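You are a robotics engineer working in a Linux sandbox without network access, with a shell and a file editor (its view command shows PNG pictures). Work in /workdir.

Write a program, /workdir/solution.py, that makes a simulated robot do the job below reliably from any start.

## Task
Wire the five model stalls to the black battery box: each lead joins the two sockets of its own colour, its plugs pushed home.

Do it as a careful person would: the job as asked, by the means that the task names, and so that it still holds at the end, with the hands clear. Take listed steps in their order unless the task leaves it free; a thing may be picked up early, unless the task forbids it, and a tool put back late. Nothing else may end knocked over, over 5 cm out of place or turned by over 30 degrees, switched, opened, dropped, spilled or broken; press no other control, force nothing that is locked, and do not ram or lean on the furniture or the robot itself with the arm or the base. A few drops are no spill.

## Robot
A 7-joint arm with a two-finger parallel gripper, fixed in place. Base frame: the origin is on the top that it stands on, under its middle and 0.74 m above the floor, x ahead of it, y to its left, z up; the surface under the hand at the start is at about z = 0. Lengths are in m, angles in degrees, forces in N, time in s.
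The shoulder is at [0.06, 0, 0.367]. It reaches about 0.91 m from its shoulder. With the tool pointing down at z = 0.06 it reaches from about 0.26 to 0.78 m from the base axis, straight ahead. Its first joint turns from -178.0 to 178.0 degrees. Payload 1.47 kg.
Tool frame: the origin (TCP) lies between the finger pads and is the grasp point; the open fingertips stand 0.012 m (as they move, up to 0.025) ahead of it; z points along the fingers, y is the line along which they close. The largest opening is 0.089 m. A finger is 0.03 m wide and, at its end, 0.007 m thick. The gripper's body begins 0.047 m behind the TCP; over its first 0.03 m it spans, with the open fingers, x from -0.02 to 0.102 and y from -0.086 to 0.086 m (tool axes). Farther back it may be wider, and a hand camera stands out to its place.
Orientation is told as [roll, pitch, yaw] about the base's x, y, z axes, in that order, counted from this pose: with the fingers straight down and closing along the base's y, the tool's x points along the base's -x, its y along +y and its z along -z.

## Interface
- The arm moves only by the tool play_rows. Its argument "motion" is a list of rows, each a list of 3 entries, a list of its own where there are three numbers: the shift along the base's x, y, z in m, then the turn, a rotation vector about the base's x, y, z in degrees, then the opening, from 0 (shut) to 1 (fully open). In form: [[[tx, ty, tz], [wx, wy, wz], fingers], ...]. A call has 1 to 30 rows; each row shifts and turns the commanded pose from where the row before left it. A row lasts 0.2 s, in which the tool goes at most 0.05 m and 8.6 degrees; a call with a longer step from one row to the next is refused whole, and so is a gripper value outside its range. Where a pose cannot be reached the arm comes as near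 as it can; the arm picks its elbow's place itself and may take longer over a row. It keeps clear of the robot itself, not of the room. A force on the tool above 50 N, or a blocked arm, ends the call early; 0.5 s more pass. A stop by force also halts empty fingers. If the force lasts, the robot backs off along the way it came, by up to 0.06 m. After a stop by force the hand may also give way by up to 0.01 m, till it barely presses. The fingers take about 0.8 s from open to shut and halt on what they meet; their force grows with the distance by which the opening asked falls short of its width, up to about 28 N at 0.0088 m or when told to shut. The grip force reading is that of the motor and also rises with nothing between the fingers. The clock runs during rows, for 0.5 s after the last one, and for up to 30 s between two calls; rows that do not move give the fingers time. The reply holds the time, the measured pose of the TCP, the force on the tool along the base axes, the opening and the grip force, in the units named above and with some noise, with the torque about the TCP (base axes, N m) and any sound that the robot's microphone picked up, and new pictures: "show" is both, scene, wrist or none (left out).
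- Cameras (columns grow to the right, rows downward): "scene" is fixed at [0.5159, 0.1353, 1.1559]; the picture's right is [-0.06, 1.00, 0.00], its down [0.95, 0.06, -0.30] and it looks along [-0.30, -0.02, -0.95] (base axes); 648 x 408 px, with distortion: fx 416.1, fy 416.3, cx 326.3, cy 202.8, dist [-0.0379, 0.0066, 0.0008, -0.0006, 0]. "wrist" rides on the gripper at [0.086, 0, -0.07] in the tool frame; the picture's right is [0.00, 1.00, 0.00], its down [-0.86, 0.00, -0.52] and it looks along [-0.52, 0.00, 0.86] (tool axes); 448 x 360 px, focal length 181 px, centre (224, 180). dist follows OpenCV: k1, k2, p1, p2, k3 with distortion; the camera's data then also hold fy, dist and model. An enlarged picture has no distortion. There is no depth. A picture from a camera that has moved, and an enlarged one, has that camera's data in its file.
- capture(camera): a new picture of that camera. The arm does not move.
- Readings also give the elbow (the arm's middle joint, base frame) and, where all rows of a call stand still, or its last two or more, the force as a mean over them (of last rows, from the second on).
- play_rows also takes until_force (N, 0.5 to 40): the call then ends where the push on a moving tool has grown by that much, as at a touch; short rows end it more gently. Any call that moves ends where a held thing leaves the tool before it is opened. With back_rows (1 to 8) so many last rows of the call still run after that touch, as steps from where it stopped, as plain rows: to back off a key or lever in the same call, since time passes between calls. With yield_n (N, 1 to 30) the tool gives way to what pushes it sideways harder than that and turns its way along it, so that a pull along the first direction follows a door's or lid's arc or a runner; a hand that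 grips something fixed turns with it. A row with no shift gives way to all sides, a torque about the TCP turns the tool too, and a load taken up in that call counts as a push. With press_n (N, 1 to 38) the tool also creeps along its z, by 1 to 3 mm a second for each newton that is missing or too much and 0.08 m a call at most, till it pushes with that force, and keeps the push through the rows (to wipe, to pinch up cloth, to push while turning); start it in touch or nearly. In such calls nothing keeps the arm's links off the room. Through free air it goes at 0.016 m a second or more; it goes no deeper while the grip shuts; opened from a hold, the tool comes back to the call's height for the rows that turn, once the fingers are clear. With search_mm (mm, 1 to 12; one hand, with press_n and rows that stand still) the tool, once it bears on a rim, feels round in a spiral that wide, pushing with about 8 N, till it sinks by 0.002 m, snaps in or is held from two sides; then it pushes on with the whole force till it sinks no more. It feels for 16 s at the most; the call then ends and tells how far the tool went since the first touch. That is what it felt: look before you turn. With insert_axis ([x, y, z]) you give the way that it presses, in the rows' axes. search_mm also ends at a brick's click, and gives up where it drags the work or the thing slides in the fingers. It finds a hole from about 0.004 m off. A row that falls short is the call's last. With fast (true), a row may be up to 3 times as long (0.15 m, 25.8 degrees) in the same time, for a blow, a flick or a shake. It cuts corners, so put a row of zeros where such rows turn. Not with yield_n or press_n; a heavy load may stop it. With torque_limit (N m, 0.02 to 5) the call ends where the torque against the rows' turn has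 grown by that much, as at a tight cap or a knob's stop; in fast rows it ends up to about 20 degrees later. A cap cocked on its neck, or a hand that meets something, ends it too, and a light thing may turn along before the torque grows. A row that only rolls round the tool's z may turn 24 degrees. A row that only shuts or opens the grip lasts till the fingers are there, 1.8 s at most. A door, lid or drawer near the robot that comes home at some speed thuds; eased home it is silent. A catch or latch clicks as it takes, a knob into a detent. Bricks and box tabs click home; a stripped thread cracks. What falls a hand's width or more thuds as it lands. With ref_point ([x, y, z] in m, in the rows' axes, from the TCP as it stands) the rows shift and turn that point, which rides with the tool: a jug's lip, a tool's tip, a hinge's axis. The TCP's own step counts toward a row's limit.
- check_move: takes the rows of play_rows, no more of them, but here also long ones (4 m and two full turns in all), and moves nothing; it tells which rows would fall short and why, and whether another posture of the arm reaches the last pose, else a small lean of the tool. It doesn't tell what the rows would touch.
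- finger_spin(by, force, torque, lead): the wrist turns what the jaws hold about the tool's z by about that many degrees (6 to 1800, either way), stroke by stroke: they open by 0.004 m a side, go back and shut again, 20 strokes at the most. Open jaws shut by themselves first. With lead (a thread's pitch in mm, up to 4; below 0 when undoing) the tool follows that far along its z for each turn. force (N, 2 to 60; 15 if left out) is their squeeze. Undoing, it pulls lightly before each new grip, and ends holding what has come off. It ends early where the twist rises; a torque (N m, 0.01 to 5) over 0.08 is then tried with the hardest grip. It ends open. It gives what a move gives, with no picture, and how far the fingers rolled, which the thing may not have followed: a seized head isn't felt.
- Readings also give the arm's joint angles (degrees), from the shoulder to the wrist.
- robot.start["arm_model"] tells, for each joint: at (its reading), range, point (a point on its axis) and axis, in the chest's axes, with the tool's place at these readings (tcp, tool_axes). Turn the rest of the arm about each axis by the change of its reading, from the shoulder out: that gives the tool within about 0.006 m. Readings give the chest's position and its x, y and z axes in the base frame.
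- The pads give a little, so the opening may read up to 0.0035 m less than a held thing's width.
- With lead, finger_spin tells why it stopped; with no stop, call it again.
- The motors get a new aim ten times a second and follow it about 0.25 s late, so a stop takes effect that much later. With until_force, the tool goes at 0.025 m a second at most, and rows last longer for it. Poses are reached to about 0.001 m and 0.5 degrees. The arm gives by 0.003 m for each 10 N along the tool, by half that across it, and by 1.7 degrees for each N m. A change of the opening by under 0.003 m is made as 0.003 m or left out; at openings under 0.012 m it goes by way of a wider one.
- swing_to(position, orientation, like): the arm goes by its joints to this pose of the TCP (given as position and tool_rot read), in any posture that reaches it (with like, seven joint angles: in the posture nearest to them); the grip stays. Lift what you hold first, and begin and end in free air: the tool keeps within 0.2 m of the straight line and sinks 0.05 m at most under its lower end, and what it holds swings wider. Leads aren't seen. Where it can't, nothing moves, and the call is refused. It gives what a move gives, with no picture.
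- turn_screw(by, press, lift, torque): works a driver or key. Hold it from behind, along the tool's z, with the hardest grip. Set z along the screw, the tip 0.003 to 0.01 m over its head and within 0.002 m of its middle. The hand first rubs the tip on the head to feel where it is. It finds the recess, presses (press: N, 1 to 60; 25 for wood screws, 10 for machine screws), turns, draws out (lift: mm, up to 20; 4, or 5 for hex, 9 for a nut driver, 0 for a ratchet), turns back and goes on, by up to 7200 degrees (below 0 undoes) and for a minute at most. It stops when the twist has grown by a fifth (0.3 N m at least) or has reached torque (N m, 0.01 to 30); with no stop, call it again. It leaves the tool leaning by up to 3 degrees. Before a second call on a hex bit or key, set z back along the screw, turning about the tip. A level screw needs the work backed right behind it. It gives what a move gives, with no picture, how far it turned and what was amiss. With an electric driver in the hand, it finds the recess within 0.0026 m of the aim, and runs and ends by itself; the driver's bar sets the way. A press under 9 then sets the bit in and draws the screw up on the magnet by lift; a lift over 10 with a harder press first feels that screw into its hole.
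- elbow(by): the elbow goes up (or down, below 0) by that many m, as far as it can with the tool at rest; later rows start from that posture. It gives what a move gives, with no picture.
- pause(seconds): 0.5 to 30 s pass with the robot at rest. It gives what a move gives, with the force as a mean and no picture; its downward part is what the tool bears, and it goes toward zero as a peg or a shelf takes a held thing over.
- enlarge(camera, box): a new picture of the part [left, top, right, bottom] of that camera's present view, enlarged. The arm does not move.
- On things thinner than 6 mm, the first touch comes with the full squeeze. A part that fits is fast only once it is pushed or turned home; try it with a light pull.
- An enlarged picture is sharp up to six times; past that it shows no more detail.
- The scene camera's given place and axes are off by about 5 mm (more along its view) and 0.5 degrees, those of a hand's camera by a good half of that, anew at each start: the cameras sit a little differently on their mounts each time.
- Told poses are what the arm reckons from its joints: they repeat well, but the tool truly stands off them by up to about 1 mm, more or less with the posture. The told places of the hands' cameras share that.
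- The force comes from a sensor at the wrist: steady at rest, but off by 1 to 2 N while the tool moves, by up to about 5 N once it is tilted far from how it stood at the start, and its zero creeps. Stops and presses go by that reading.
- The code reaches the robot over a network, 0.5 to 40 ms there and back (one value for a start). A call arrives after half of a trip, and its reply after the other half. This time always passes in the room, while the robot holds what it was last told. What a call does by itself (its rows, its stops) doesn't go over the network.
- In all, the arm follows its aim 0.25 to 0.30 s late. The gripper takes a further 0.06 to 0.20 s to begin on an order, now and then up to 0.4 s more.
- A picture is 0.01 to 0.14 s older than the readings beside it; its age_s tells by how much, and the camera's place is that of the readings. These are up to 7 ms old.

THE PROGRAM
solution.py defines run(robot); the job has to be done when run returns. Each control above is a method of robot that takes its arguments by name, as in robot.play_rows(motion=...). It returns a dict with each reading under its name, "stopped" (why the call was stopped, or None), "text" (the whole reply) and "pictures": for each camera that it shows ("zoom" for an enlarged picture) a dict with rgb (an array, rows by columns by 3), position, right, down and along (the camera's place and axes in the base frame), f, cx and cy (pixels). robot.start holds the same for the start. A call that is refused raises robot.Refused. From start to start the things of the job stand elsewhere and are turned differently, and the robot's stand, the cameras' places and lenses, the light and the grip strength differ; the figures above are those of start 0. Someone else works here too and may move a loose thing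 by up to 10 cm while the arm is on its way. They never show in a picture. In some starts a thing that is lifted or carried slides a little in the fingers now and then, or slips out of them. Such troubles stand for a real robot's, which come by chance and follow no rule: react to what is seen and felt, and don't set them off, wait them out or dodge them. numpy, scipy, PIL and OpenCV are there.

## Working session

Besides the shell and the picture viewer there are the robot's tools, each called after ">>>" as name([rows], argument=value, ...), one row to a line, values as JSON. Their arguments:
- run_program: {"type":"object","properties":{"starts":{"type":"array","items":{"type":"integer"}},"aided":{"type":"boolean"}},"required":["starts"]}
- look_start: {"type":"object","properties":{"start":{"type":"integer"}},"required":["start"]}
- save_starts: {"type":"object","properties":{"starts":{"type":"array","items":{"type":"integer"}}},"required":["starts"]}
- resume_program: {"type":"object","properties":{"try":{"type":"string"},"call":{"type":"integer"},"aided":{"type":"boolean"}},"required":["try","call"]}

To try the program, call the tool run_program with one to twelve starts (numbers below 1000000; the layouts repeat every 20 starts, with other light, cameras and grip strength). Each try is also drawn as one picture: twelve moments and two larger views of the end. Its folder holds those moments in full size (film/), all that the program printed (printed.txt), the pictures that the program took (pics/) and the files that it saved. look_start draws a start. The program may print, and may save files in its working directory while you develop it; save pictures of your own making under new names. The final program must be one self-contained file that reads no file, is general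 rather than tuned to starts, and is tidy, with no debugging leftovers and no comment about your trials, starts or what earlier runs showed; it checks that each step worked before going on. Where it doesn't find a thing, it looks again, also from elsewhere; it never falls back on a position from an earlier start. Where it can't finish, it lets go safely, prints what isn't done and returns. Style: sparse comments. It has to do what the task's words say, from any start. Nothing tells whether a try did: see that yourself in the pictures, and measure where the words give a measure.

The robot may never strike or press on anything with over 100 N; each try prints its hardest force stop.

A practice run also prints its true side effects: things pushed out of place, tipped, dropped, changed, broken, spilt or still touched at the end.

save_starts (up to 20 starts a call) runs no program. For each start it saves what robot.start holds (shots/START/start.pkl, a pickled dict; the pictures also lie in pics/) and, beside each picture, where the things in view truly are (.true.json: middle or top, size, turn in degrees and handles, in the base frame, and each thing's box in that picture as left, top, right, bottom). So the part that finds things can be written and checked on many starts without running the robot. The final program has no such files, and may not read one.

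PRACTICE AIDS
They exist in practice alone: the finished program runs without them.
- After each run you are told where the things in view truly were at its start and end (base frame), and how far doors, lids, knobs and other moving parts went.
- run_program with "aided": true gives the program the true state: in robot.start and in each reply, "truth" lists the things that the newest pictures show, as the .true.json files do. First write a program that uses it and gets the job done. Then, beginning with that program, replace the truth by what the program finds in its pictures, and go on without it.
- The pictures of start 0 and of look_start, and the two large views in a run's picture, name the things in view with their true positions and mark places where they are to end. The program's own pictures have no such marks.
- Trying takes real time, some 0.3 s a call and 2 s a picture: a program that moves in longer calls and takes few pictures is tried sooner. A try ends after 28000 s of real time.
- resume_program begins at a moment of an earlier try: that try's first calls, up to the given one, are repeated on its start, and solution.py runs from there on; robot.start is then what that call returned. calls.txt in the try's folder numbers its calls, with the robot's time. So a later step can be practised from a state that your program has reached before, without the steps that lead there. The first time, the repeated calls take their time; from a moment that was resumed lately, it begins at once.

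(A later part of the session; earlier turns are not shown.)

```bash
cd /workdir && cat src/job.py
```

```text
HIGH = 0.25
FLY = 0.56
CORD = 0.33
DEPTH = 0.01
HOVER = 0.065
OPEN_WIDTH = 0.024
FINGER_END = 0.0248
EAVE = np.array([0.043, 0.0, 0.0663])


def full_hold(angle):
    """The deepest hold in which the fingers just clear both the ground and the socket's face."""
    sin, _, cos = along = pin_axis(angle)
    return Hold(0.0245 * UP - (0.0095 - 0.015 * sin) * along - (0.015 * cos - 0.0053) * pin_axis(angle + 90), angle)


def corner_hold(angle):
    """The plug's rear end pinched in the fingers' corner, where a push on the pin can turn it."""
    return Hold(np.array([0.0097, 0.0, 0.0195]) + 0.013 * pin_axis(angle), angle)


def swung(hold, angle):
    """The hold after the plug has turned about its rear end to this angle."""
    return Hold(hold.centre + 0.013 * (pin_axis(angle) - pin_axis(hold.angle)), angle)


def swing_of(plug):
    return np.degrees(np.arccos(-plug.axis[2]))


def hand_pose(hold, plug):
    """Where the hand is when it holds a plug that lies so: place and turn."""
    turn = tool_axes(bearing(plug.axis), swing_of(plug) - hold.angle)
    return plug.centre - turn @ hold.centre, turn


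def over_socket(hold, hole, side, height):
    """The hand's pose when the pin is upright, with its tip that high over the hole."""
    turn = tool_axes(side, -hold.angle)
    return hole + (TIP + height) * UP - turn @ hold.centre, turn


def station(place, side, lean):
    """A stop on a held plug's way: its middle, and the hand's side and lean."""
    return np.r_[place, side, lean]


def windings(first):
    """A way's first station, counted so that the hand turns to the front one way round or the other."""
    return [station(first[:3], first[3] % 360 - wind, first[4]) for wind in (0, 360)]


class Job:
    def __init__(self, robot):
        self.robot = robot
        self.arm = Arm(robot)
        self.mount = np.zeros(6)
        self.wide = View(robot.start["pictures"]["wrist"], self.arm.tcp, self.arm.axes, self.arm.opening, self.mount)
        self.shut_hand, self.open_hand = hand_points(0.018), hand_points(OPEN_WIDTH)
        self.pose = self.terrain = self.hold = None
        self.sockets, self.seated = {}, set()
        self.loose = {colour: [] for colour in COLOURS}
        self.expected, self.tried, self.moved = {}, [], set()
        self.doubts = 0

    # Moving and looking

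    def rise(self):
        arm = self.arm
        for _ in range(3):
            if arm.place[2] > HIGH - 0.005 or arm.line(lifted(arm.place, HIGH)):
                return
            arm.line(arm.place + 0.03 * (UP + unit(arm.place * [1, 1, 0])))
        raise Stuck("the hand cannot be raised")

    def goto(self, place, turn, q):
        """Takes the empty hand up, across by the joints and down again."""
        arm = self.arm
        self.rise()
        top = lifted(place, HIGH)
        q = arm.kin.follow(q[None], top[None], turn[None], 12)[0][0]
        if not arm.swing(top, turn, q):
            middle = arm.kin.forward(0.5 * (arm.q + q)[None])
            arm.swing(lifted(middle[0][0], HIGH + 0.1), middle[1][0], 0.5 * (arm.q + q))
            if not arm.swing(top, turn, q):
                return False
        return top[2] == place[2] or arm.line(place)

    def put_camera(self, spot, sides, lean, offset=0.0):
        """Brings the hand camera `offset` from the spot, toward the easiest of these sides."""
        sides = np.array(sides, float)
        turns = tool_axes(sides, lean)
        places = spot + offset * heading(sides) - turns @ LENS
        q, cost = self.arm.kin.postures(places, turns)
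        cost += 0.25 * np.abs(q - self.arm.q).max(2)
        cost += 20 * np.clip(0.26 - np.linalg.norm((places - 0.25 * turns[:, :, 2])[:, :2] - [0.06, 0], axis=1), 0, 1)
        if self.terrain:
            cost += [np.inf if self.terrain.sink(self.open_hand, p, t)[0] > -0.03 else 0 for p, t in zip(places, turns)]
        for k in np.argsort(cost.min(0))[:4]:
            if np.isfinite(cost[:, k].min()) and self.goto(places[k], turns[k], q[cost[:, k].argmin(), k]):
                return
        raise Stuck("the camera cannot be brought there")

    def view(self, around=None, zoom=1.0):
        arm, wide = self.arm, self.wide
        if around is None:
            picture = self.robot.capture(camera="wrist")["pictures"]["wrist"]
        else:
            size = np.array(wide.rgb.shape[1::-1])
            box = np.round(size / zoom)
            middle = wide.project(wide.tcp + wide.tool @ arm.axes.T @ (around - arm.tcp))
            corner = np.clip(np.round(middle - box / 2), 0, size - box)
            picture = self.robot.enlarge(camera="wrist", box=[int(x) for x in (*corner, *(corner + box))])
            picture = picture["pictures"]["zoom"]
        return View(picture, arm.tcp, arm.axes, arm.opening, self.mount)

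    def stereo(self, around, zoom, afresh=False):
        """Two enlarged views of a place, a hand's length apart: aslant, or `afresh` from above and another side."""
        arm = self.arm
        arm.set_width(0.0887)
        if afresh:
            sides = side_and_lean(arm.turn)[0] + np.array([-120, -90, -60, 60, 90, 120])
            self.put_camera(np.array([*around[:2], 0.36]), sides, 16.0, 0.02)
        else:
            self.put_camera(np.array([*around[:2], 0.34]), np.arange(-165, 180, 30), 0.0, 0.12)
        middle, views = arm.place.copy(), []
        for way in (-1, 1):
            arm.line(middle + way * 0.08 * arm.turn[:, 1])
            views.append(self.view(np.array([*around[:2], 0.02]), zoom))
        self.terrain.carve(views)
        self.redraw()
        return views

    # The model

    def holes(self):
        return placed(HOLES, self.pose)

    def redraw(self, but=None):
        self.terrain.build(self.pose, self.seated, [p for plugs in self.loose.values() for p in plugs if p is not but])

    def clear(self, poses, margin=0.001):
        return all(self.terrain.sink(self.shut_hand, *pose)[0] < -margin for pose in poses)

    def survey(self):
        views = []
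        for spot, sides, lean in (((0.28, 0.14, 0.43), (120, 135), 31), ((0.4, 0.27, 0.46), (65, 80), 40),
                                  ((0.4, -0.27, 0.46), (-65, -80), 40), ((0.28, -0.1, 0.43), (-120, -135), 31)):
            self.put_camera(np.array(spot), sides, lean)
            views.append(self.view())
        self.pose, score, _ = find_model(views)
        log('model', self.pose, score)  # DEV
        if score < 0.35:
            raise Stuck("the model is not to be seen")
        self.terrain = Terrain(views, self.pose)
        return views

    def calibrate(self, views):
        """Finds the camera's true mount and the model's exact pose from the sockets."""
        middle = placed(np.array([-0.03, 0, 0.03]), self.pose)
        for side in (-75, 75):
            self.put_camera(middle + 0.11 * heading(side) + 0.29 * UP, (side - 15, side, side + 15), 0.0)
            views.append(self.view(middle, 1.8))
        sights = sight_holes(views, self.pose, 0.012)
        if len(sights) < 15:
            raise Stuck("too few sockets are seen")

        def residual(x):
            for view in views:
                view.set_mount(x[:6])
            weights = [[1 / max(0.0003, 0.3 * v.depth(middle) / v.f)] for v, _, _ in sights]
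            return np.r_[(misses(sights, placed(HOLES, x[6:])) * weights).ravel(), x[:3] / 0.003, x[3:6] / 0.005]

        x = least_squares(residual, np.r_[self.mount, self.pose], loss="soft_l1", x_scale=0.001).x
        log('calibrate', len(sights), x, np.percentile(np.abs(residual(x)), [50, 90, 100]))  # DEV
        self.mount, self.pose = x[:6], x[6:]
        for view in views + [self.wide]:
            view.set_mount(self.mount)
        rings = self.holes()[:, None] + 0.0095 * heading(np.arange(0.0, 360.0, 20.0))
        shares = np.array([plan_view(views, lambda v: v.tints[c], rings).mean(1) for c in COLOURS])
        box, stall = (linear_sum_assignment(-shares[:, k:k + 5])[1] + k for k in (0, 5))
        self.sockets = {c: (int(b), int(s)) for c, b, s in zip(COLOURS, box, stall)}
        log('sockets', self.sockets)  # DEV

    def track(self, views, reach=0.008):
        """Corrects the model's pose by the empty sockets in the views; gives the ones that were seen."""
        sights = sight_holes(views, self.pose, reach, self.seated)
        if sights:
            def residual(x):
                weights = [[1 / (0.003 * v.depth(self.holes()[k]))] for v, k, _ in sights]
                return np.r_[(misses(sights, placed(HOLES, x)) * weights).ravel(), (x - self.pose) / [0.004, 0.004, 0.02]]

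            pose = least_squares(residual, self.pose, loss="cauchy", x_scale=[1, 1, 10]).x
            good = np.linalg.norm(misses(sights, placed(HOLES, pose)), axis=1) < 0.0015
            log('track', [k for _, k, _ in sights], good.sum(), ((pose - self.pose) * 1000).round(1), model_error(pose))  # DEV
            self.pose = pose
            sights = [s for s, ok in zip(sights, good) if ok]
        return sights

    def check_model(self, views):
        """Follows the model, should it have been moved; gives the sockets that were seen."""
        pose, score, stays = find_model(views, self.sockets, self.pose)
        if score > max(1.15 * stays + 0.02, 0.12):
            log('NOTE moved', round(score, 2), round(stays, 2), model_error(pose))  # DEV
            self.pose = pose
            self.track(views, 0.012)
        sights = self.track(views)
        self.redraw()
        return sights

    def look_at_model(self, around):
        view = self.view(around, 1.6)
        if not self.check_model([view]) and not self.check_model([view, self.view()]):
            log('LOST MODEL')  # DEV

    # Loose plugs

    def usable(self, view, colour):
        """The part of a view in which this colour can only belong to a loose lead."""
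        mask = view.clear.copy()
        box, stall = self.sockets[colour]
        y = HOLES[stall, 1]
        parts = [HOLES[box] + 0.0135 * heading(np.arange(0.0, 360.0, 30.0)),
                 HOLES[stall] + corners((-0.018, 0.018), (-0.018, 0.018), (-0.012, 0.001)),
                 corners((0.043, 0.06), (y - 0.028, y + 0.028), (0.016, 0.04)),
                 corners((0.042,), (y - 0.031, y + 0.031), (0.064, 0.072)).tolist()
                 + corners((0.102,), (y - 0.031, y + 0.031), (0.075, 0.084)).tolist()]
        parts += [HOLES[k] + corners((-0.009, 0.009), (-0.009, 0.009), (0, 0.036)) for k in (box, stall)
                  if k in self.seated]
        if colour == "white":
            parts.append(corners((0.044, 0.06), (-0.155, 0.155), (0.016, 0.04)))
        plate = corners((-0.05, 0.135), (-0.14, 0.215), (0.06, 0.1))
        for part in [placed(np.array(part), self.pose) for part in parts] + [plate]:
            pixels = np.clip(view.project(part), -5000, 5000)
            cv2.fillConvexPoly(mask, cv2.convexHull(np.int32(np.round(pixels))), 0.0)
        return mask

    def plugs_in(self, views, colour, around):
        """Notes where the views show a lead's loose plugs."""
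        plugs = find_plugs(views, colour, [self.usable(v, colour) for v in views], around, 0.24)
        plugs = [p for p in plugs if self.terrain.at(self.terrain.clutter, p.centre) < 0.035
                 and np.linalg.norm(self.holes() + 0.018 * UP - p.centre, axis=1).min() > 0.014]
        log('plugs', colour, [(p.centre.round(3), round(bearing(p.axis)), round(np.degrees(p.axis[2])), round(p.match, 2), plug_error(colour, p)) for p in plugs])  # DEV
        if plugs:
            self.loose[colour] = [self.settled(p) for p in plugs[:len(self.empty(colour))]]
            self.expected[colour] = np.mean([p.centre for p in self.loose[colour]], 0)
        return bool(plugs)

    def settled(self, plug, height=0.005, slope=0.2):
        """The plug laid flat on the ground, if it was seen so within that height and slope."""
        ground = self.terrain.at(self.terrain.ground, plug.centre + np.outer([-0.013, 0, 0.013], plug.axis))
        if np.ptp(ground) == 0 and -1.4 < (plug.centre[2] - ground[0] - 0.006) / height < 0.6 and abs(plug.axis[2]) < slope:
            return Plug(np.array([*plug.centre[:2], ground[0] + 0.006]), heading(bearing(plug.axis)), plug.match)
        return plug

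    def empty(self, colour):
        return [k for k in self.sockets[colour] if k not in self.seated]

    def anchor(self, colour):
        """Where the cord leaves the plug that is home already, if one is."""
        for k in self.sockets[colour]:
            if k in self.seated:
                return self.holes()[k] + 0.04 * UP
        return None

    def find(self, colour):
        """Looks for the loose plugs of a lead where they should be, then farther afield."""
        aims = [self.expected[colour]] * 2 if colour in self.expected else []
        aims += list(placed(np.array([[0, y, 0] for y in (0, 0.25, -0.25)] + [[0.17, y, 0] for y in (0.17, -0.17)]
                                     + [[0, 0.42, 0], [0, -0.42, 0]]), self.pose))
        for n, aim in enumerate(aims):
            try:
                views = self.stereo(aim, 2.0 if n == 0 else 1.6, afresh=n > 0)
            except Stuck:
                continue
            if np.linalg.norm(aim[:2] - self.pose[:2]) < 0.2:
                self.check_model(views)
            if self.plugs_in(views, colour, aim):
                return self.loose[colour]
        raise Stuck(f"no loose {colour} plug is to be seen")

    # Planning

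    def grasps(self, plug, hold):
        """The clear and reachable postures in which to take a plug so, with their costs."""
        place, turn = hand_pose(hold, plug)
        hard, soft = self.terrain.sink(self.open_hand, place, turn)
        log('grasp', round(hold.angle), np.round(side_and_lean(turn)), round(hard, 4), round(soft, 3))  # DEV
        if hard > 0.003:
            return []
        up = np.linspace(place, lifted(place, HIGH), 4)[:, None]
        q, cost = self.arm.kin.postures(place[None], turn[None])
        best_by_wind = {q[k, 0, 6] > 0: q[k, 0] for k in np.argsort(-cost[:, 0]) if np.isfinite(cost[k, 0])}
        found = []
        for posture in best_by_wind.values():
            strain = self.arm.kin.track(posture, up, np.tile(turn, (4, 1, 1, 1)))[1][0]
            if np.isfinite(strain):
                found.append((0.5 * strain + min(soft, 2) + 400 * max(hard, 0), posture))
        return found

    def ranked(self, q, hold, ways):
        """Of some ways (cost, stations), the clear and reachable ones, best first: cost and the hand's poses."""
        if not ways:
            return []
        stations = np.array([way[1] for way in ways]).transpose(1, 0, 2)
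        steps = np.concatenate([np.linspace(a, b, 5)[1:] for a, b in zip(stations, stations[1:])])
        turns = tool_axes(steps[..., 3], steps[..., 4])
        places = steps[..., :3] - turns @ hold.centre
        cost = np.array([way[0] for way in ways]) + 0.5 * self.arm.kin.track(q, places, turns)[1]
        found = [(cost[k], list(zip(places[:, k], turns[:, k]))) for k in np.argsort(cost) if np.isfinite(cost[k])]
< truncated lines 313-501 >
...r, self.ranked(self.arm.q, self.hold, ways), True)

    def tip_down(self, colour, goal):
        """Turns the plug in the fingers till it points nearly along them, by pushing its pin against a roof's edge."""
        arm, out = self.arm, heading(self.front())
        self.look_at_model(self.eave())
        leans = [max(lean, 15.0 - self.hold.angle) for lean in (-40.0, -30.0, -20.0, -10.0)]
        firsts = [(self.tipping(lean, goal)[0], lean) for lean in leans if self.clear(self.tipping(lean, goal))]
        self.bring(colour, [(lean / 5, station(place + turn @ self.hold.centre, self.front(), lean))
                            for (place, turn), lean in firsts])
        self.measure(colour)
        self.track([self.view(self.eave(), 1.6)])
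        poses = self.tipping(side_and_lean(arm.turn)[1], goal)
        if not arm.feel_along(poses[1:3]):
            raise Stuck(f"the {colour} plug met something before the roof")
        arm.line(poses[3][0], step=0.003, until_force=3)
        done = arm.play(poses[4:], step=0.003, until_force=14)
        log('PIVOT', arm.state['ft_force'], not done, ((arm.place - arm.tcp) * 1000).round(1))  # DEV
        if done:
            # The arm gives under the push, and lags by that much.
            arm.line(arm.place + np.clip((arm.place - arm.tcp) @ out, 0, 0.006) * out, step=0.002, until_force=5)
        x, _, z = (self.eave() - arm.tcp) @ arm.axes - self.hold.centre + 0.013 * pin_axis(self.hold.angle)
        self.hold = swung(self.hold, min(self.hold.angle, np.degrees(np.arctan2(x, z)) - 1))
        back = arm.tcp + 0.012 * tool_axes(self.front(), self.hold.angle + side_and_lean(arm.turn)[1] - 120)[:, 2]
        arm.play([(back, arm.turn), (back + 0.035 * UP, arm.turn)], step=0.008)
        self.measure(colour, 8.0)

    def approach(self, colour, socket):
        """To over a socket, the camera turned the way the cord runs."""
        box, stall = self.sockets[colour]
        best = 60 * np.sign(HOLES[stall, 1] - HOLES[box, 1] + 1e-6) if socket == stall else -30 * np.sign(HOLES[box, 1])
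        end = self.holes()[socket] + (TIP + HOVER) * UP
        self.bring(colour, [(cost, station(end, side, -self.hold.angle))
                            for cost, side in self.clear_sides(self.hold, socket, best)])

    def aim(self, socket, height):
        return over_socket(self.hold, self.holes()[socket], side_and_lean(self.arm.turn)[0], height)

    def line_up(self, colour, socket):
        """Brings the pin upright and high over the socket, in a hold that leaves room to push it home."""
        arm, pivots = self.arm, 0
        for _ in range(8):
            if self.hold.angle > 40 or not self.clear_sides(self.hold, socket, 0.0):
                if pivots == 3:
                    break
                self.tip_down(colour, 17.0 if socket >= 5 else 26.0)
                pivots += 1
                continue
            hover = self.aim(socket, HOVER)
            if np.linalg.norm(hover[0] - arm.place) > 0.08 or pivots or not self.clear([self.aim(socket, -DEPTH)], 0):
                self.approach(colour, socket)
            elif np.linalg.norm(hover[0] - arm.place) > 0.008 and not arm.feel_along([hover]):
                break
            arm.fingers(0.0)
            pivots = 0
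            self.look_at_model(self.holes()[socket])
            self.measure(colour)
            near = np.linalg.norm(self.aim(socket, HOVER)[0] - arm.place) < 0.008
            if near and not self.doubts and self.hold.angle < 42 and self.clear([self.aim(socket, -DEPTH)], 0):
                return
        raise Stuck(f"the {colour} plug cannot be brought upright over its socket")

    def come_down(self, socket):
        """Lowers the pin to just over the hole. Circling on the way sheds the cords that hang there."""
        touch, turn = self.aim(socket, 0.0)
        way = [touch + HOVER * UP, touch + 0.03 * UP]
        if len(self.seated) > 1:
            turns = np.arange(0.0, 2300.0, 60.0)
            axis = touch + np.maximum(0.005, HOVER - turns / 32000)[:, None] * UP
            way[1:] = [next((p for p in middle + np.outer([0.016, 0.011, 0.006], heading(a))
                             if self.clear([(p + 0.003 * heading(a), turn)], 0.002) and self.pin_clear(p, turn)), middle)
                       for middle, a in zip(axis, turns)]
        if not self.arm.play([(place, turn) for place in way + [touch + 0.005 * UP]], step=0.02):
            raise Stuck("the hand was stopped over the socket")

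    def pin_clear(self, place, turn):
        tip = place + turn @ (self.hold.centre + TIP * pin_axis(self.hold.angle))
        return self.terrain.at(self.terrain.hard, tip + 0.011 * heading(np.arange(0.0, 360.0, 30.0))).max() < tip[2]

    def sweep(self, socket, toward):
        """Pushes a cord off a socket with the pin."""
        arm, way = self.arm, heading(toward)
        touch, turn = self.aim(socket, 0.0)
        reach = 0.0
        while reach < 0.027 and self.clear([(touch + (reach + 0.006) * way, turn)]) and self.pin_clear(
                touch + (reach + 0.003) * way + 0.002 * UP, turn):
            reach += 0.003
        start = touch - 0.0065 * way
        arm.line(start + 0.006 * UP, turn)
        arm.line(start - 0.003 * UP, step=0.001, until_force=2.5)
        low = np.clip(arm.tcp[2] - touch[2] + 0.0008, -0.001, 0.0018) * UP
        log('NOTE sweep', round(toward), round(reach * 1000), ((arm.tcp[2] - touch[2]) * 1000).round(1))  # DEV
        arm.line(start + low)
        arm.line(touch + reach * way + low, step=0.004, until_force=4)
        arm.play([(touch + low + 0.0005 * UP, turn), (touch + 0.005 * UP, turn)], step=0.006)

    def feel_for_hole(self, touch, turn):
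        """Dabs with the pin, each time where the hole is likeliest to be, till it sinks in."""
        arm, offsets = self.arm, grid((-0.0032, -0.0032), (0.0033, 0.0033), 0.0002, 0.0)
        across = offsets @ turn[:, 1]
        belief = np.exp(-((offsets ** 2).sum(2) + across ** 2) / 0.0018 ** 2)
        for n in range(12):
            spot = touch + offsets.reshape(-1, 3)[ring_mean(belief, 0, 3.0).argmax()]
            over = lifted(spot + 0.002 * UP, arm.tcp[2] + 0.002 if n else 0.0)
            arm.play([(lifted(arm.place, over[2]), arm.turn), (over, turn)], step=0.003)
            arm.rebase()
            arm.play([(over, turn), (spot - 0.009 * UP, turn)], step=0.001, until_force=8)
            log('contact', ((arm.tcp - touch) * 1000).round(1), ((spot - touch) * 1000).round(1), arm.heard)  # DEV
            if arm.tcp[2] < touch[2] - 0.003:
                return True
            for missed in (spot, arm.tcp):
                belief *= 1 - 0.7 * ramp(np.linalg.norm((touch + offsets - missed)[..., :2], axis=2), 0.001, 0.0005)
        return False

    def push_home(self, touch):
        """Pushes ever harder till the plug snaps in, and then once more; true if it did."""
        arm = self.arm
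        for force in (18, 25, 32, 32):
            snapped = "snap" in arm.heard
            force = 21 if snapped else force
            arm.line(np.array([*arm.place[:2], touch[2] - 0.0115 - force / 3500]), step=0.001, until_force=force)
            arm.rebase()
            log('push', force, ((arm.tcp - touch) * 1000).round(1), arm.heard)  # DEV
            if snapped or ("snap" not in arm.heard and arm.tcp[2] < touch[2] - 0.012):
                break
        return "snap" in arm.heard

    def plug_in(self, colour, socket):
        """From anywhere over the model; true if the plug is home, else the hand is up again with it."""
        arm = self.arm
        self.line_up(colour, socket)
        self.come_down(socket)
        swept = None
        for n in range(4):
            view = self.measure(colour)
            self.track([view], 0.004)
            toward = cord_by(view, self.holes()[socket], self.terrain)
            if toward is None or n == 3:
                break
            swept = toward + 180 if n == 2 and abs(wrap(toward - swept)) < 60 else toward
            self.sweep(socket, swept)
        touch, turn = self.aim(socket, 0.0)
        if not self.clear([(touch - DEPTH * UP, turn)], -0.002):
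            arm.line(touch + HOVER * UP, step=0.01)
            return False
        arm.heard = ""
        home = self.feel_for_hole(touch, turn) and self.push_home(touch)
        log('DEPTH', home, seat_truth(self, colour, socket))  # DEV
        if not home:
            arm.line(arm.place + 0.025 * UP, step=0.003)
            arm.line(touch + HOVER * UP, step=0.01)
            self.measure(colour, 12.0)
        return home

    def withdraw(self):
        """Opens, and draws the hand back along its fingers and up, minding the cords."""
        arm = self.arm
        arm.fingers(0.02)
        self.hold = None
        back = arm.place - 0.07 * arm.turn[:, 2]
        if not arm.feel_along([(back, arm.turn)]):
            log('HOOKED', arm.state['ft_force'])  # DEV
        self.view(arm.tcp + 0.1 * arm.turn[:, 2], 3.5)  # DEV
        if not arm.feel_along([(lifted(back, HIGH), arm.turn)]):
            log('HOOKED', arm.state['ft_force'])  # DEV
            self.robot.enlarge(camera='scene', box=[130, 120, 500, 340])  # DEV

    def put_down(self, colour):
        """Lays the held plug down beside the model."""
        arm, start = self.arm, self.here()
        ways, out = [], self.trail_side(colour, start[:3])
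        for n, (ahead, lean) in enumerate(((0.03, 20), (0.08, 20), (0.03, 0), (0.08, 0))):
            spot = placed(np.array([ahead, 0.25 * out, 0.0]), self.pose)
            spot[2] = self.terrain.at(self.terrain.hard, spot) + 0.045
            hand = self.front() + 70 * out, min(lean, 90 - self.hold.angle)
            ways += [(n + abs(first[3] - hand[0]) / 100, [first, station(lifted(first[:3], 0.2), *first[3:]),
                                                         station(lifted(spot, 0.2), *hand), station(spot, *hand)])
                     for first in windings(start)]
        self.follow(colour, self.ranked(arm.q, self.hold, ways), True)
        arm.line(arm.place - 0.05 * UP, step=0.004, until_force=2.5)

    def let_go(self, colour):
        """Leaves a plug that did not get home on the table, and takes the hand away."""
        arm = self.arm
        if self.holding():
            try:
                self.put_down(colour)
            except Stuck as trouble:
                log('STUCK2', trouble)  # DEV
                print(trouble)
                self.set_down()
            self.expected[colour] = arm.tcp * [1, 1, 0]
        if arm.place[2] < HIGH - 0.005 or arm.grip < 0.2:
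            self.withdraw()

    def set_down(self):
        """Lowers the held plug where it is, as far as there is room."""
        arm, drop = self.arm, 0.0
        while self.clear([(arm.place - (drop + 0.005) * UP, arm.turn)], 0.003):
            drop += 0.005
        arm.line(arm.place - drop * UP, step=0.004, until_force=2.5)

    def step(self, colour):
        """Takes one loose plug of a lead to its socket: the first to the box, the second to the stall."""
        socket = min(self.empty(colour))
        self.pick(colour, *self.plan(colour, self.find(colour)))
        start = self.here()
        untouched = colour not in self.moved
        self.moved.add(colour)
        self.follow(colour, self.carries(colour, self.hold, start, self.arm.q), not untouched)
        self.expected[colour] = placed(np.array([0.03, 0.27 * self.trail_side(colour, start[:3]), 0]), self.pose)
        if not any(self.plug_in(colour, socket) for _ in range(3)):
            raise Stuck(f"the {colour} plug did not go home")
        self.seated.add(socket)
        self.hold = None
        self.redraw()

    def order(self):
        """Nearest leads first, so that none is dragged over another; those that cross the model come last."""
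        across = {c: unplaced(self.expected[c], self.pose)[1] if c in self.expected else 1.0 for c in COLOURS}
        return sorted(COLOURS, key=lambda c: (across[c] * HOLES[self.sockets[c][0], 1] < 0, abs(across[c])))

    def find_leads(self):
        for board in sorted(self.terrain.boards, key=lambda b: -b[:, 1].mean()):
            middle = np.array([*board.mean(0), 0.0])
            for afresh in (False, True):
                views = self.stereo(middle, 1.6, afresh)
                for colour in COLOURS:
                    if len(self.loose[colour]) < 2:
                        self.plugs_in(views, colour, middle)
                here = [c for c in self.expected if np.linalg.norm(self.expected[c] - middle) < 0.2]
                if len(here) >= round(cv2.contourArea(np.float32(board)) / 0.025):
                    break

    def wire(self, colour):
        failures = 0
        while self.empty(colour) and failures < 3:
            if self.arm.state['time'] > 1250: return  # DEV
            log('=====', colour, self.empty(colour), self.arm.state['time'])  # DEV
            try:
                self.step(colour)
            except Stuck as trouble:
                failures += 1
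                print(trouble)
                log('STUCK', trouble)  # DEV
                self.robot.enlarge(camera='scene', box=[130, 120, 500, 340])  # DEV
            self.let_go(colour)

    def inspect(self):
        """Looks at the model from two places, and takes a socket for empty where no plug stands in it."""
        views = self.stereo(placed(np.array([-0.03, 0, 0]), self.pose), 1.8, afresh=True)
        self.check_model(views)
        for colour, sockets in self.sockets.items():
            for k in self.seated.intersection(sockets):
                body = self.holes()[k] + np.outer(np.linspace(0.012, 0.026, 8), UP)
                shares = [v.sample(v.tints[colour], body).mean() for v in views if v.sample(v.clear, body).min() > 0.5]
                log('inspect', colour, k, np.round(shares, 2))  # DEV
                if len(shares) > 1 and max(shares) < 0.15:
                    log('NOTE gone', colour, k)  # DEV
                    self.seated.discard(k)
        self.redraw()

    def work(self):
        self.calibrate(self.survey())
        self.find_leads()
        for _ in range(3):
            for colour in self.order():
                self.wire(colour)
            self.inspect()
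            final_log(self)  # DEV
            if self.arm.state['time'] > 1250: return  # DEV
            if len(self.seated) == len(HOLES):
                return


def run(robot):
    robot = Spy(robot)  # DEV
    job = Job(robot)
    try:
        job.work()
    except (Stuck, robot.Refused) as trouble:
        print(trouble)
        if job.holding():
            job.set_down()
        job.withdraw()
    except Exception:  # DEV
        import traceback; log('CRASH', traceback.format_exc()); print('CRASH')  # DEV
    missing = [c for c in COLOURS if c not in job.sockets or job.empty(c)]
    print("Not wired: " + ", ".join(missing) if missing else "All five leads are wired.")
```

```bash
cd /workdir && sed -n 310,505p src/job.py
```

```text
        places = steps[..., :3] - turns @ hold.centre
        cost = np.array([way[0] for way in ways]) + 0.5 * self.arm.kin.track(q, places, turns)[1]
        found = [(cost[k], list(zip(places[:, k], turns[:, k]))) for k in np.argsort(cost) if np.isfinite(cost[k])]
        found = [way for way in found[:12]
                 if all(self.terrain.sink(self.shut_hand[::3], *pose)[0] < -0.002 for pose in way[1][3:])]
        log('ways', len(ways), [(round(c, 1), np.round(side_and_lean(p[-1][1]))) for c, p in found[:2]], 'best', cost.min().round(1))  # DEV
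        return found

    def front(self):
        return np.degrees(self.pose[2])

    def trail_side(self, colour, centre):
        """On which side of the model a lead is laid out: that of its socket in the box, else its own."""
        return np.sign(HOLES[self.sockets[colour][0], 1]) or np.sign(unplaced(centre, self.pose)[1])

    def clear_sides(self, hold, socket, best):
        """The sides from which the hand can push a plug home, with their costs."""
        found = []
        for side in best + np.arange(-120.0, 121.0, 10.0):
            pose = over_socket(hold, self.holes()[socket], self.front() + side, -DEPTH)
            hard, soft = self.terrain.sink(self.shut_hand, *pose)
            if hard < -0.001 and (socket < 5 or abs(side) > 45):
                found.append((min(soft, 2) + ((side - best) / 30) ** 2, self.front() + side))
        return sorted(found)[:8]

    def eave(self):
        """The front edge of a roof: that of the empty stall nearest to the model's middle."""
        across = min((HOLES[k, 1] for k in range(5, 10) if k not in self.seated), key=abs)
        return placed(EAVE + [0, across, 0], self.pose)

    def tipping(self, lean, goal):
        """The hand's poses that bring the pin down before a roof's edge, under it, and swing the grip round it."""
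        out, grip, poses = heading(self.front()), self.hold.centre - 0.013 * pin_axis(self.hold.angle), []
        first = [self.hold.angle + lean + 12, lean, 0.0285]
        for swing, lean, radius in np.linspace(first, [-3, -3 - goal, 0.0315], 7):
            turn = tool_axes(self.front(), lean)
            poses.append((self.eave() - radius * tool_axes(self.front(), swing)[:, 2] - turn @ grip, turn))
        return [(poses[0][0] - 0.012 * out + z * UP, poses[0][1]) for z in (0.045, 0.02, 0)] + poses

    def layings(self, colour, hold, start):
        """Ways that lift a loose lead till it hangs free, lay it out beside the model and bring the plug in."""
        box = self.sockets[colour][0]
        out = self.trail_side(colour, start[:3])
        if hold.angle > 56:
            ends = [(0, station(lifted(self.eave(), 0.2), self.front(), 0))]
        else:
            ends = [(cost, station(self.holes()[box] + 0.15 * UP, side, -hold.angle))
                    for cost, side in self.clear_sides(hold, box, -30 * out)[:3]]
        ways = []
        for first in windings(start):
            top = station([max(first[0], 0.3), np.clip(first[1], -0.38, 0.38), FLY], np.clip(first[3], -100, 100), 0)
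            for n, (ahead, lean) in enumerate(((0.09, -30), (0.09, -10), (0.05, 0))):
                land = placed(np.array([ahead, 0.275 * out, 0]), self.pose)
                flight = [station(land + z * UP, self.front() - 45 * out, lean) for z in (FLY, 0.2)]
                ways += [(cost + n + (first[3] / 300) ** 2, [first, first + station(0.05 * UP, 0, 0), top, *flight, end])
                         for cost, end in ends]
        return ways

    def fetchings(self, colour, start):
        """Ways that bring a lead's second plug over its stall, from behind so that the cord clears the roofs."""
        anchor, local = self.anchor(colour), unplaced(start[:3], self.pose)
        behind = placed(np.array([max(local[0], 0.13), local[1], 0.2]), self.pose) - anchor
        behind = anchor + behind * min(1, CORD / np.linalg.norm(behind))
        return [((first[3] / 150) ** 2, [first, first + station(0.05 * UP, 0, 0), station(behind, first[3] / 2, 0),
                                         station(lifted(self.eave(), 0.2), self.front(), 0)])
                for first in windings(start)]

    def carries(self, colour, hold, start, q):
        loose = self.anchor(colour) is None
        return self.ranked(q, hold, self.layings(colour, hold, start) if loose else self.fetchings(colour, start))

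    def plan(self, colour, plugs):
        """The cheapest way to take one of a lead's loose plugs: plug, hold and posture."""
        choices = []
        for n, plug in enumerate(sorted(plugs, key=lambda p: abs(unplaced(p.centre, self.pose)[1]))):
            if self.anchor(colour) is None:
                choices += [(0.3 * n + abs(angle - 30) / 5, plug, full_hold(angle)) for angle in (30.0, 27.0, 36.0)]
            choices += [(6 + 0.3 * n + lean / 12, plug, corner_hold(swing_of(plug) + lean)) for lean in (0, 10, 20)]
        choices = [(extra + sum(3 + 6 * (abs(hold.angle - angle) < 7) for centre, angle in self.tried
                                if np.linalg.norm(centre - plug.centre) < 0.012), plug, hold)
                   for extra, plug, hold in choices]
        best, most = None, 80.0
        for extra, plug, hold in sorted(choices, key=lambda choice: choice[0]):
            if extra + 1 < most:
                self.redraw(but=plug)
                start = station(plug.centre, bearing(plug.axis), swing_of(plug) - hold.angle)
                for cost, q in self.grasps(plug, hold):
                    for more, _ in self.carries(colour, hold, start, q)[:1] if extra + cost < most else []:
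                        if extra + cost + more < most:
                            best, most = (plug, hold, q), extra + cost + more
        if best is None:
            raise Stuck(f"the {colour} plug lies out of the fingers' reach")
        self.redraw(but=best[0])
        self.tried.append((best[0].centre, best[1].angle))
        log('PLAN', best[0].centre.round(3), round(best[1].angle), np.degrees(best[2]).round(), round(most, 1))  # DEV
        return best

    # Handling

    def here(self):
        arm = self.arm
        return station(arm.place + arm.turn @ self.hold.centre, *side_and_lean(arm.turn))

    def sight(self, colour, plug, hold, q):
        """Brings the open hand over a plug and measures its pose from two close views."""
        arm = self.arm
        place, turn = hand_pose(hold, plug)
        for height in (0.06, 0.09, 0.12, 0.16):
            back = (0.06 + height) * turn[:, 2] * [-0.6, -0.6, 0] * (hold.angle < 56)
            spots = [place + height * UP + back + way * 0.04 * turn[:, 1] for way in (-1, 1)]
            if all(self.terrain.sink(self.open_hand, spot, turn)[0] < -0.015 for spot in spots):
                break
        arm.set_width(OPEN_WIDTH)
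        if not self.goto(place + height * UP, turn, q):
            raise Stuck(f"the hand cannot be brought over the {colour} plug")
        patches = []
        for spot in spots:
            if arm.line(spot):
                view = self.view(plug.centre, 2.5)
                patches.append(Patch(view, view.tints[colour], self.usable(view, colour), plug.centre))
        if not arm.line(place + height * UP) or not patches:
            raise Stuck(f"the hand was stopped over the {colour} plug")
        seen = fit_plug(patches, plug.centre, plug.axis, blurs=(0.006, 0.003, 0.0012))
        log('SIGHT', ((seen.centre - plug.centre) * 1000).round(1), round(wrap(bearing(seen.axis) - bearing(plug.axis))), 'slope', round(90 - swing_of(seen)), round(seen.match, 2), plug_error(colour, seen))  # DEV
        if seen.match < 0.4:
            raise Stuck(f"the {colour} plug is no longer where it was seen")
        return self.settled(seen, 0.0025, 0.12 if seen.axis[2] > 0 else 0.08)

    def pick(self, colour, plug, hold, q):
        """Comes down on a plug, feels for the ground and shuts."""
        arm = self.arm
        seen = self.sight(colour, plug, hold, q)
        if hold.angle > 56:
            hold = corner_hold(hold.angle + swing_of(seen) - swing_of(plug))
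        place, turn = hand_pose(hold, seen)
        hard = self.terrain.sink(self.open_hand, place, turn)[0]
        low = place + np.clip(hard, 0, 0.002) * UP
        if hard > 0.005:
            self.loose[colour] = [seen]
            raise Stuck(f"there is no room round the {colour} plug")
        if not arm.play([(low + z * UP, turn) for z in (0.045, 0.018)], step=0.02):
            raise Stuck(f"the hand was stopped over the {colour} plug")
        touched = not arm.line(low - 0.003 * UP, step=0.003, until_force=3)
        arm.line(arm.place + 0.0008 * UP if touched else low)
        log('touch', touched, ((arm.tcp - place) * 1000).round(1))  # DEV
        if not 0.0105 < arm.fingers(0.01 if hold.angle > 56 else 0.0) < 0.019:
            raise Stuck(f"the fingers missed the {colour} plug")
        self.hold = hold._replace(centre=hold.centre - (arm.tcp[2] - place[2]) * turn[2])
        self.loose[colour], self.doubts = [], 0
        self.redraw()
        self.measure(colour, 1.6)

    def holding(self):
        return self.hold is not None and self.arm.opening > 0.0105

    def measure(self, colour, swing=4.0):
        """Sees how the plug sits in the fingers, where it may have swung about that far; gives the view."""
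        arm, prior = self.arm, self.hold
        if not self.holding():
            raise Stuck(f"the {colour} plug slipped out of the fingers")
        view = self.view(arm.tcp + arm.axes @ (prior.centre + 0.003 * pin_axis(prior.angle)), 3.3)
        near, near_score = fit_hold(view, prior, 0.003, swing)
        starts = [prior] + [swung(prior, a) for a in range(0, 121, 30) if near_score < 0.36]
        far, far_score = max((fit_hold(view, hold, 0.01, 25.0) for hold in starts), key=lambda fit: fit[1])
        if far_score > max(0.44, near_score + 0.05):
            self.hold = far
        elif near_score > 0.385:
            self.hold = near
        log_hold(self, colour, prior, near, near_score, far, far_score)  # DEV
        self.doubts = 0 if self.hold is not prior or near_score > 0.29 else self.doubts + 1
        if self.doubts > 1:
            raise Stuck(f"the {colour} plug is not to be made out in the fingers")
        return view

    def follow(self, colour, ways, gently):
        """Runs along the best way that is in the arm's reach; `gently` stops where the cord pulls."""
        arm = self.arm
        for _, poses in ways[:6]:
            if arm.in_reach(poses):
                done = arm.feel_along(poses) if gently else arm.play(poses)
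                if not self.holding():
                    raise Stuck(f"the {colour} plug slipped out of the fingers")
                if not done:
                    raise Stuck(f"the arm was held back on its way with the {colour} plug")
                return
        raise Stuck(f"the arm finds no way with the {colour} plug")

    def bring(self, colour, ways):
        """Takes the held plug from where it is to the best of some stations, by way of their height."""
        start = self.here()
        ways = [(cost, [start, station(lifted(start[:3], end[2]), *start[3:]), end]) for cost, end in ways]
        self.follow(colour, self.ranked(self.arm.q, self.hold, ways), True)

    def tip_down(self, colour, goal):
        """Turns the plug in the fingers till it points nearly along them, by pushing its pin against a roof's edge."""
        arm, out = self.arm, heading(self.front())
```

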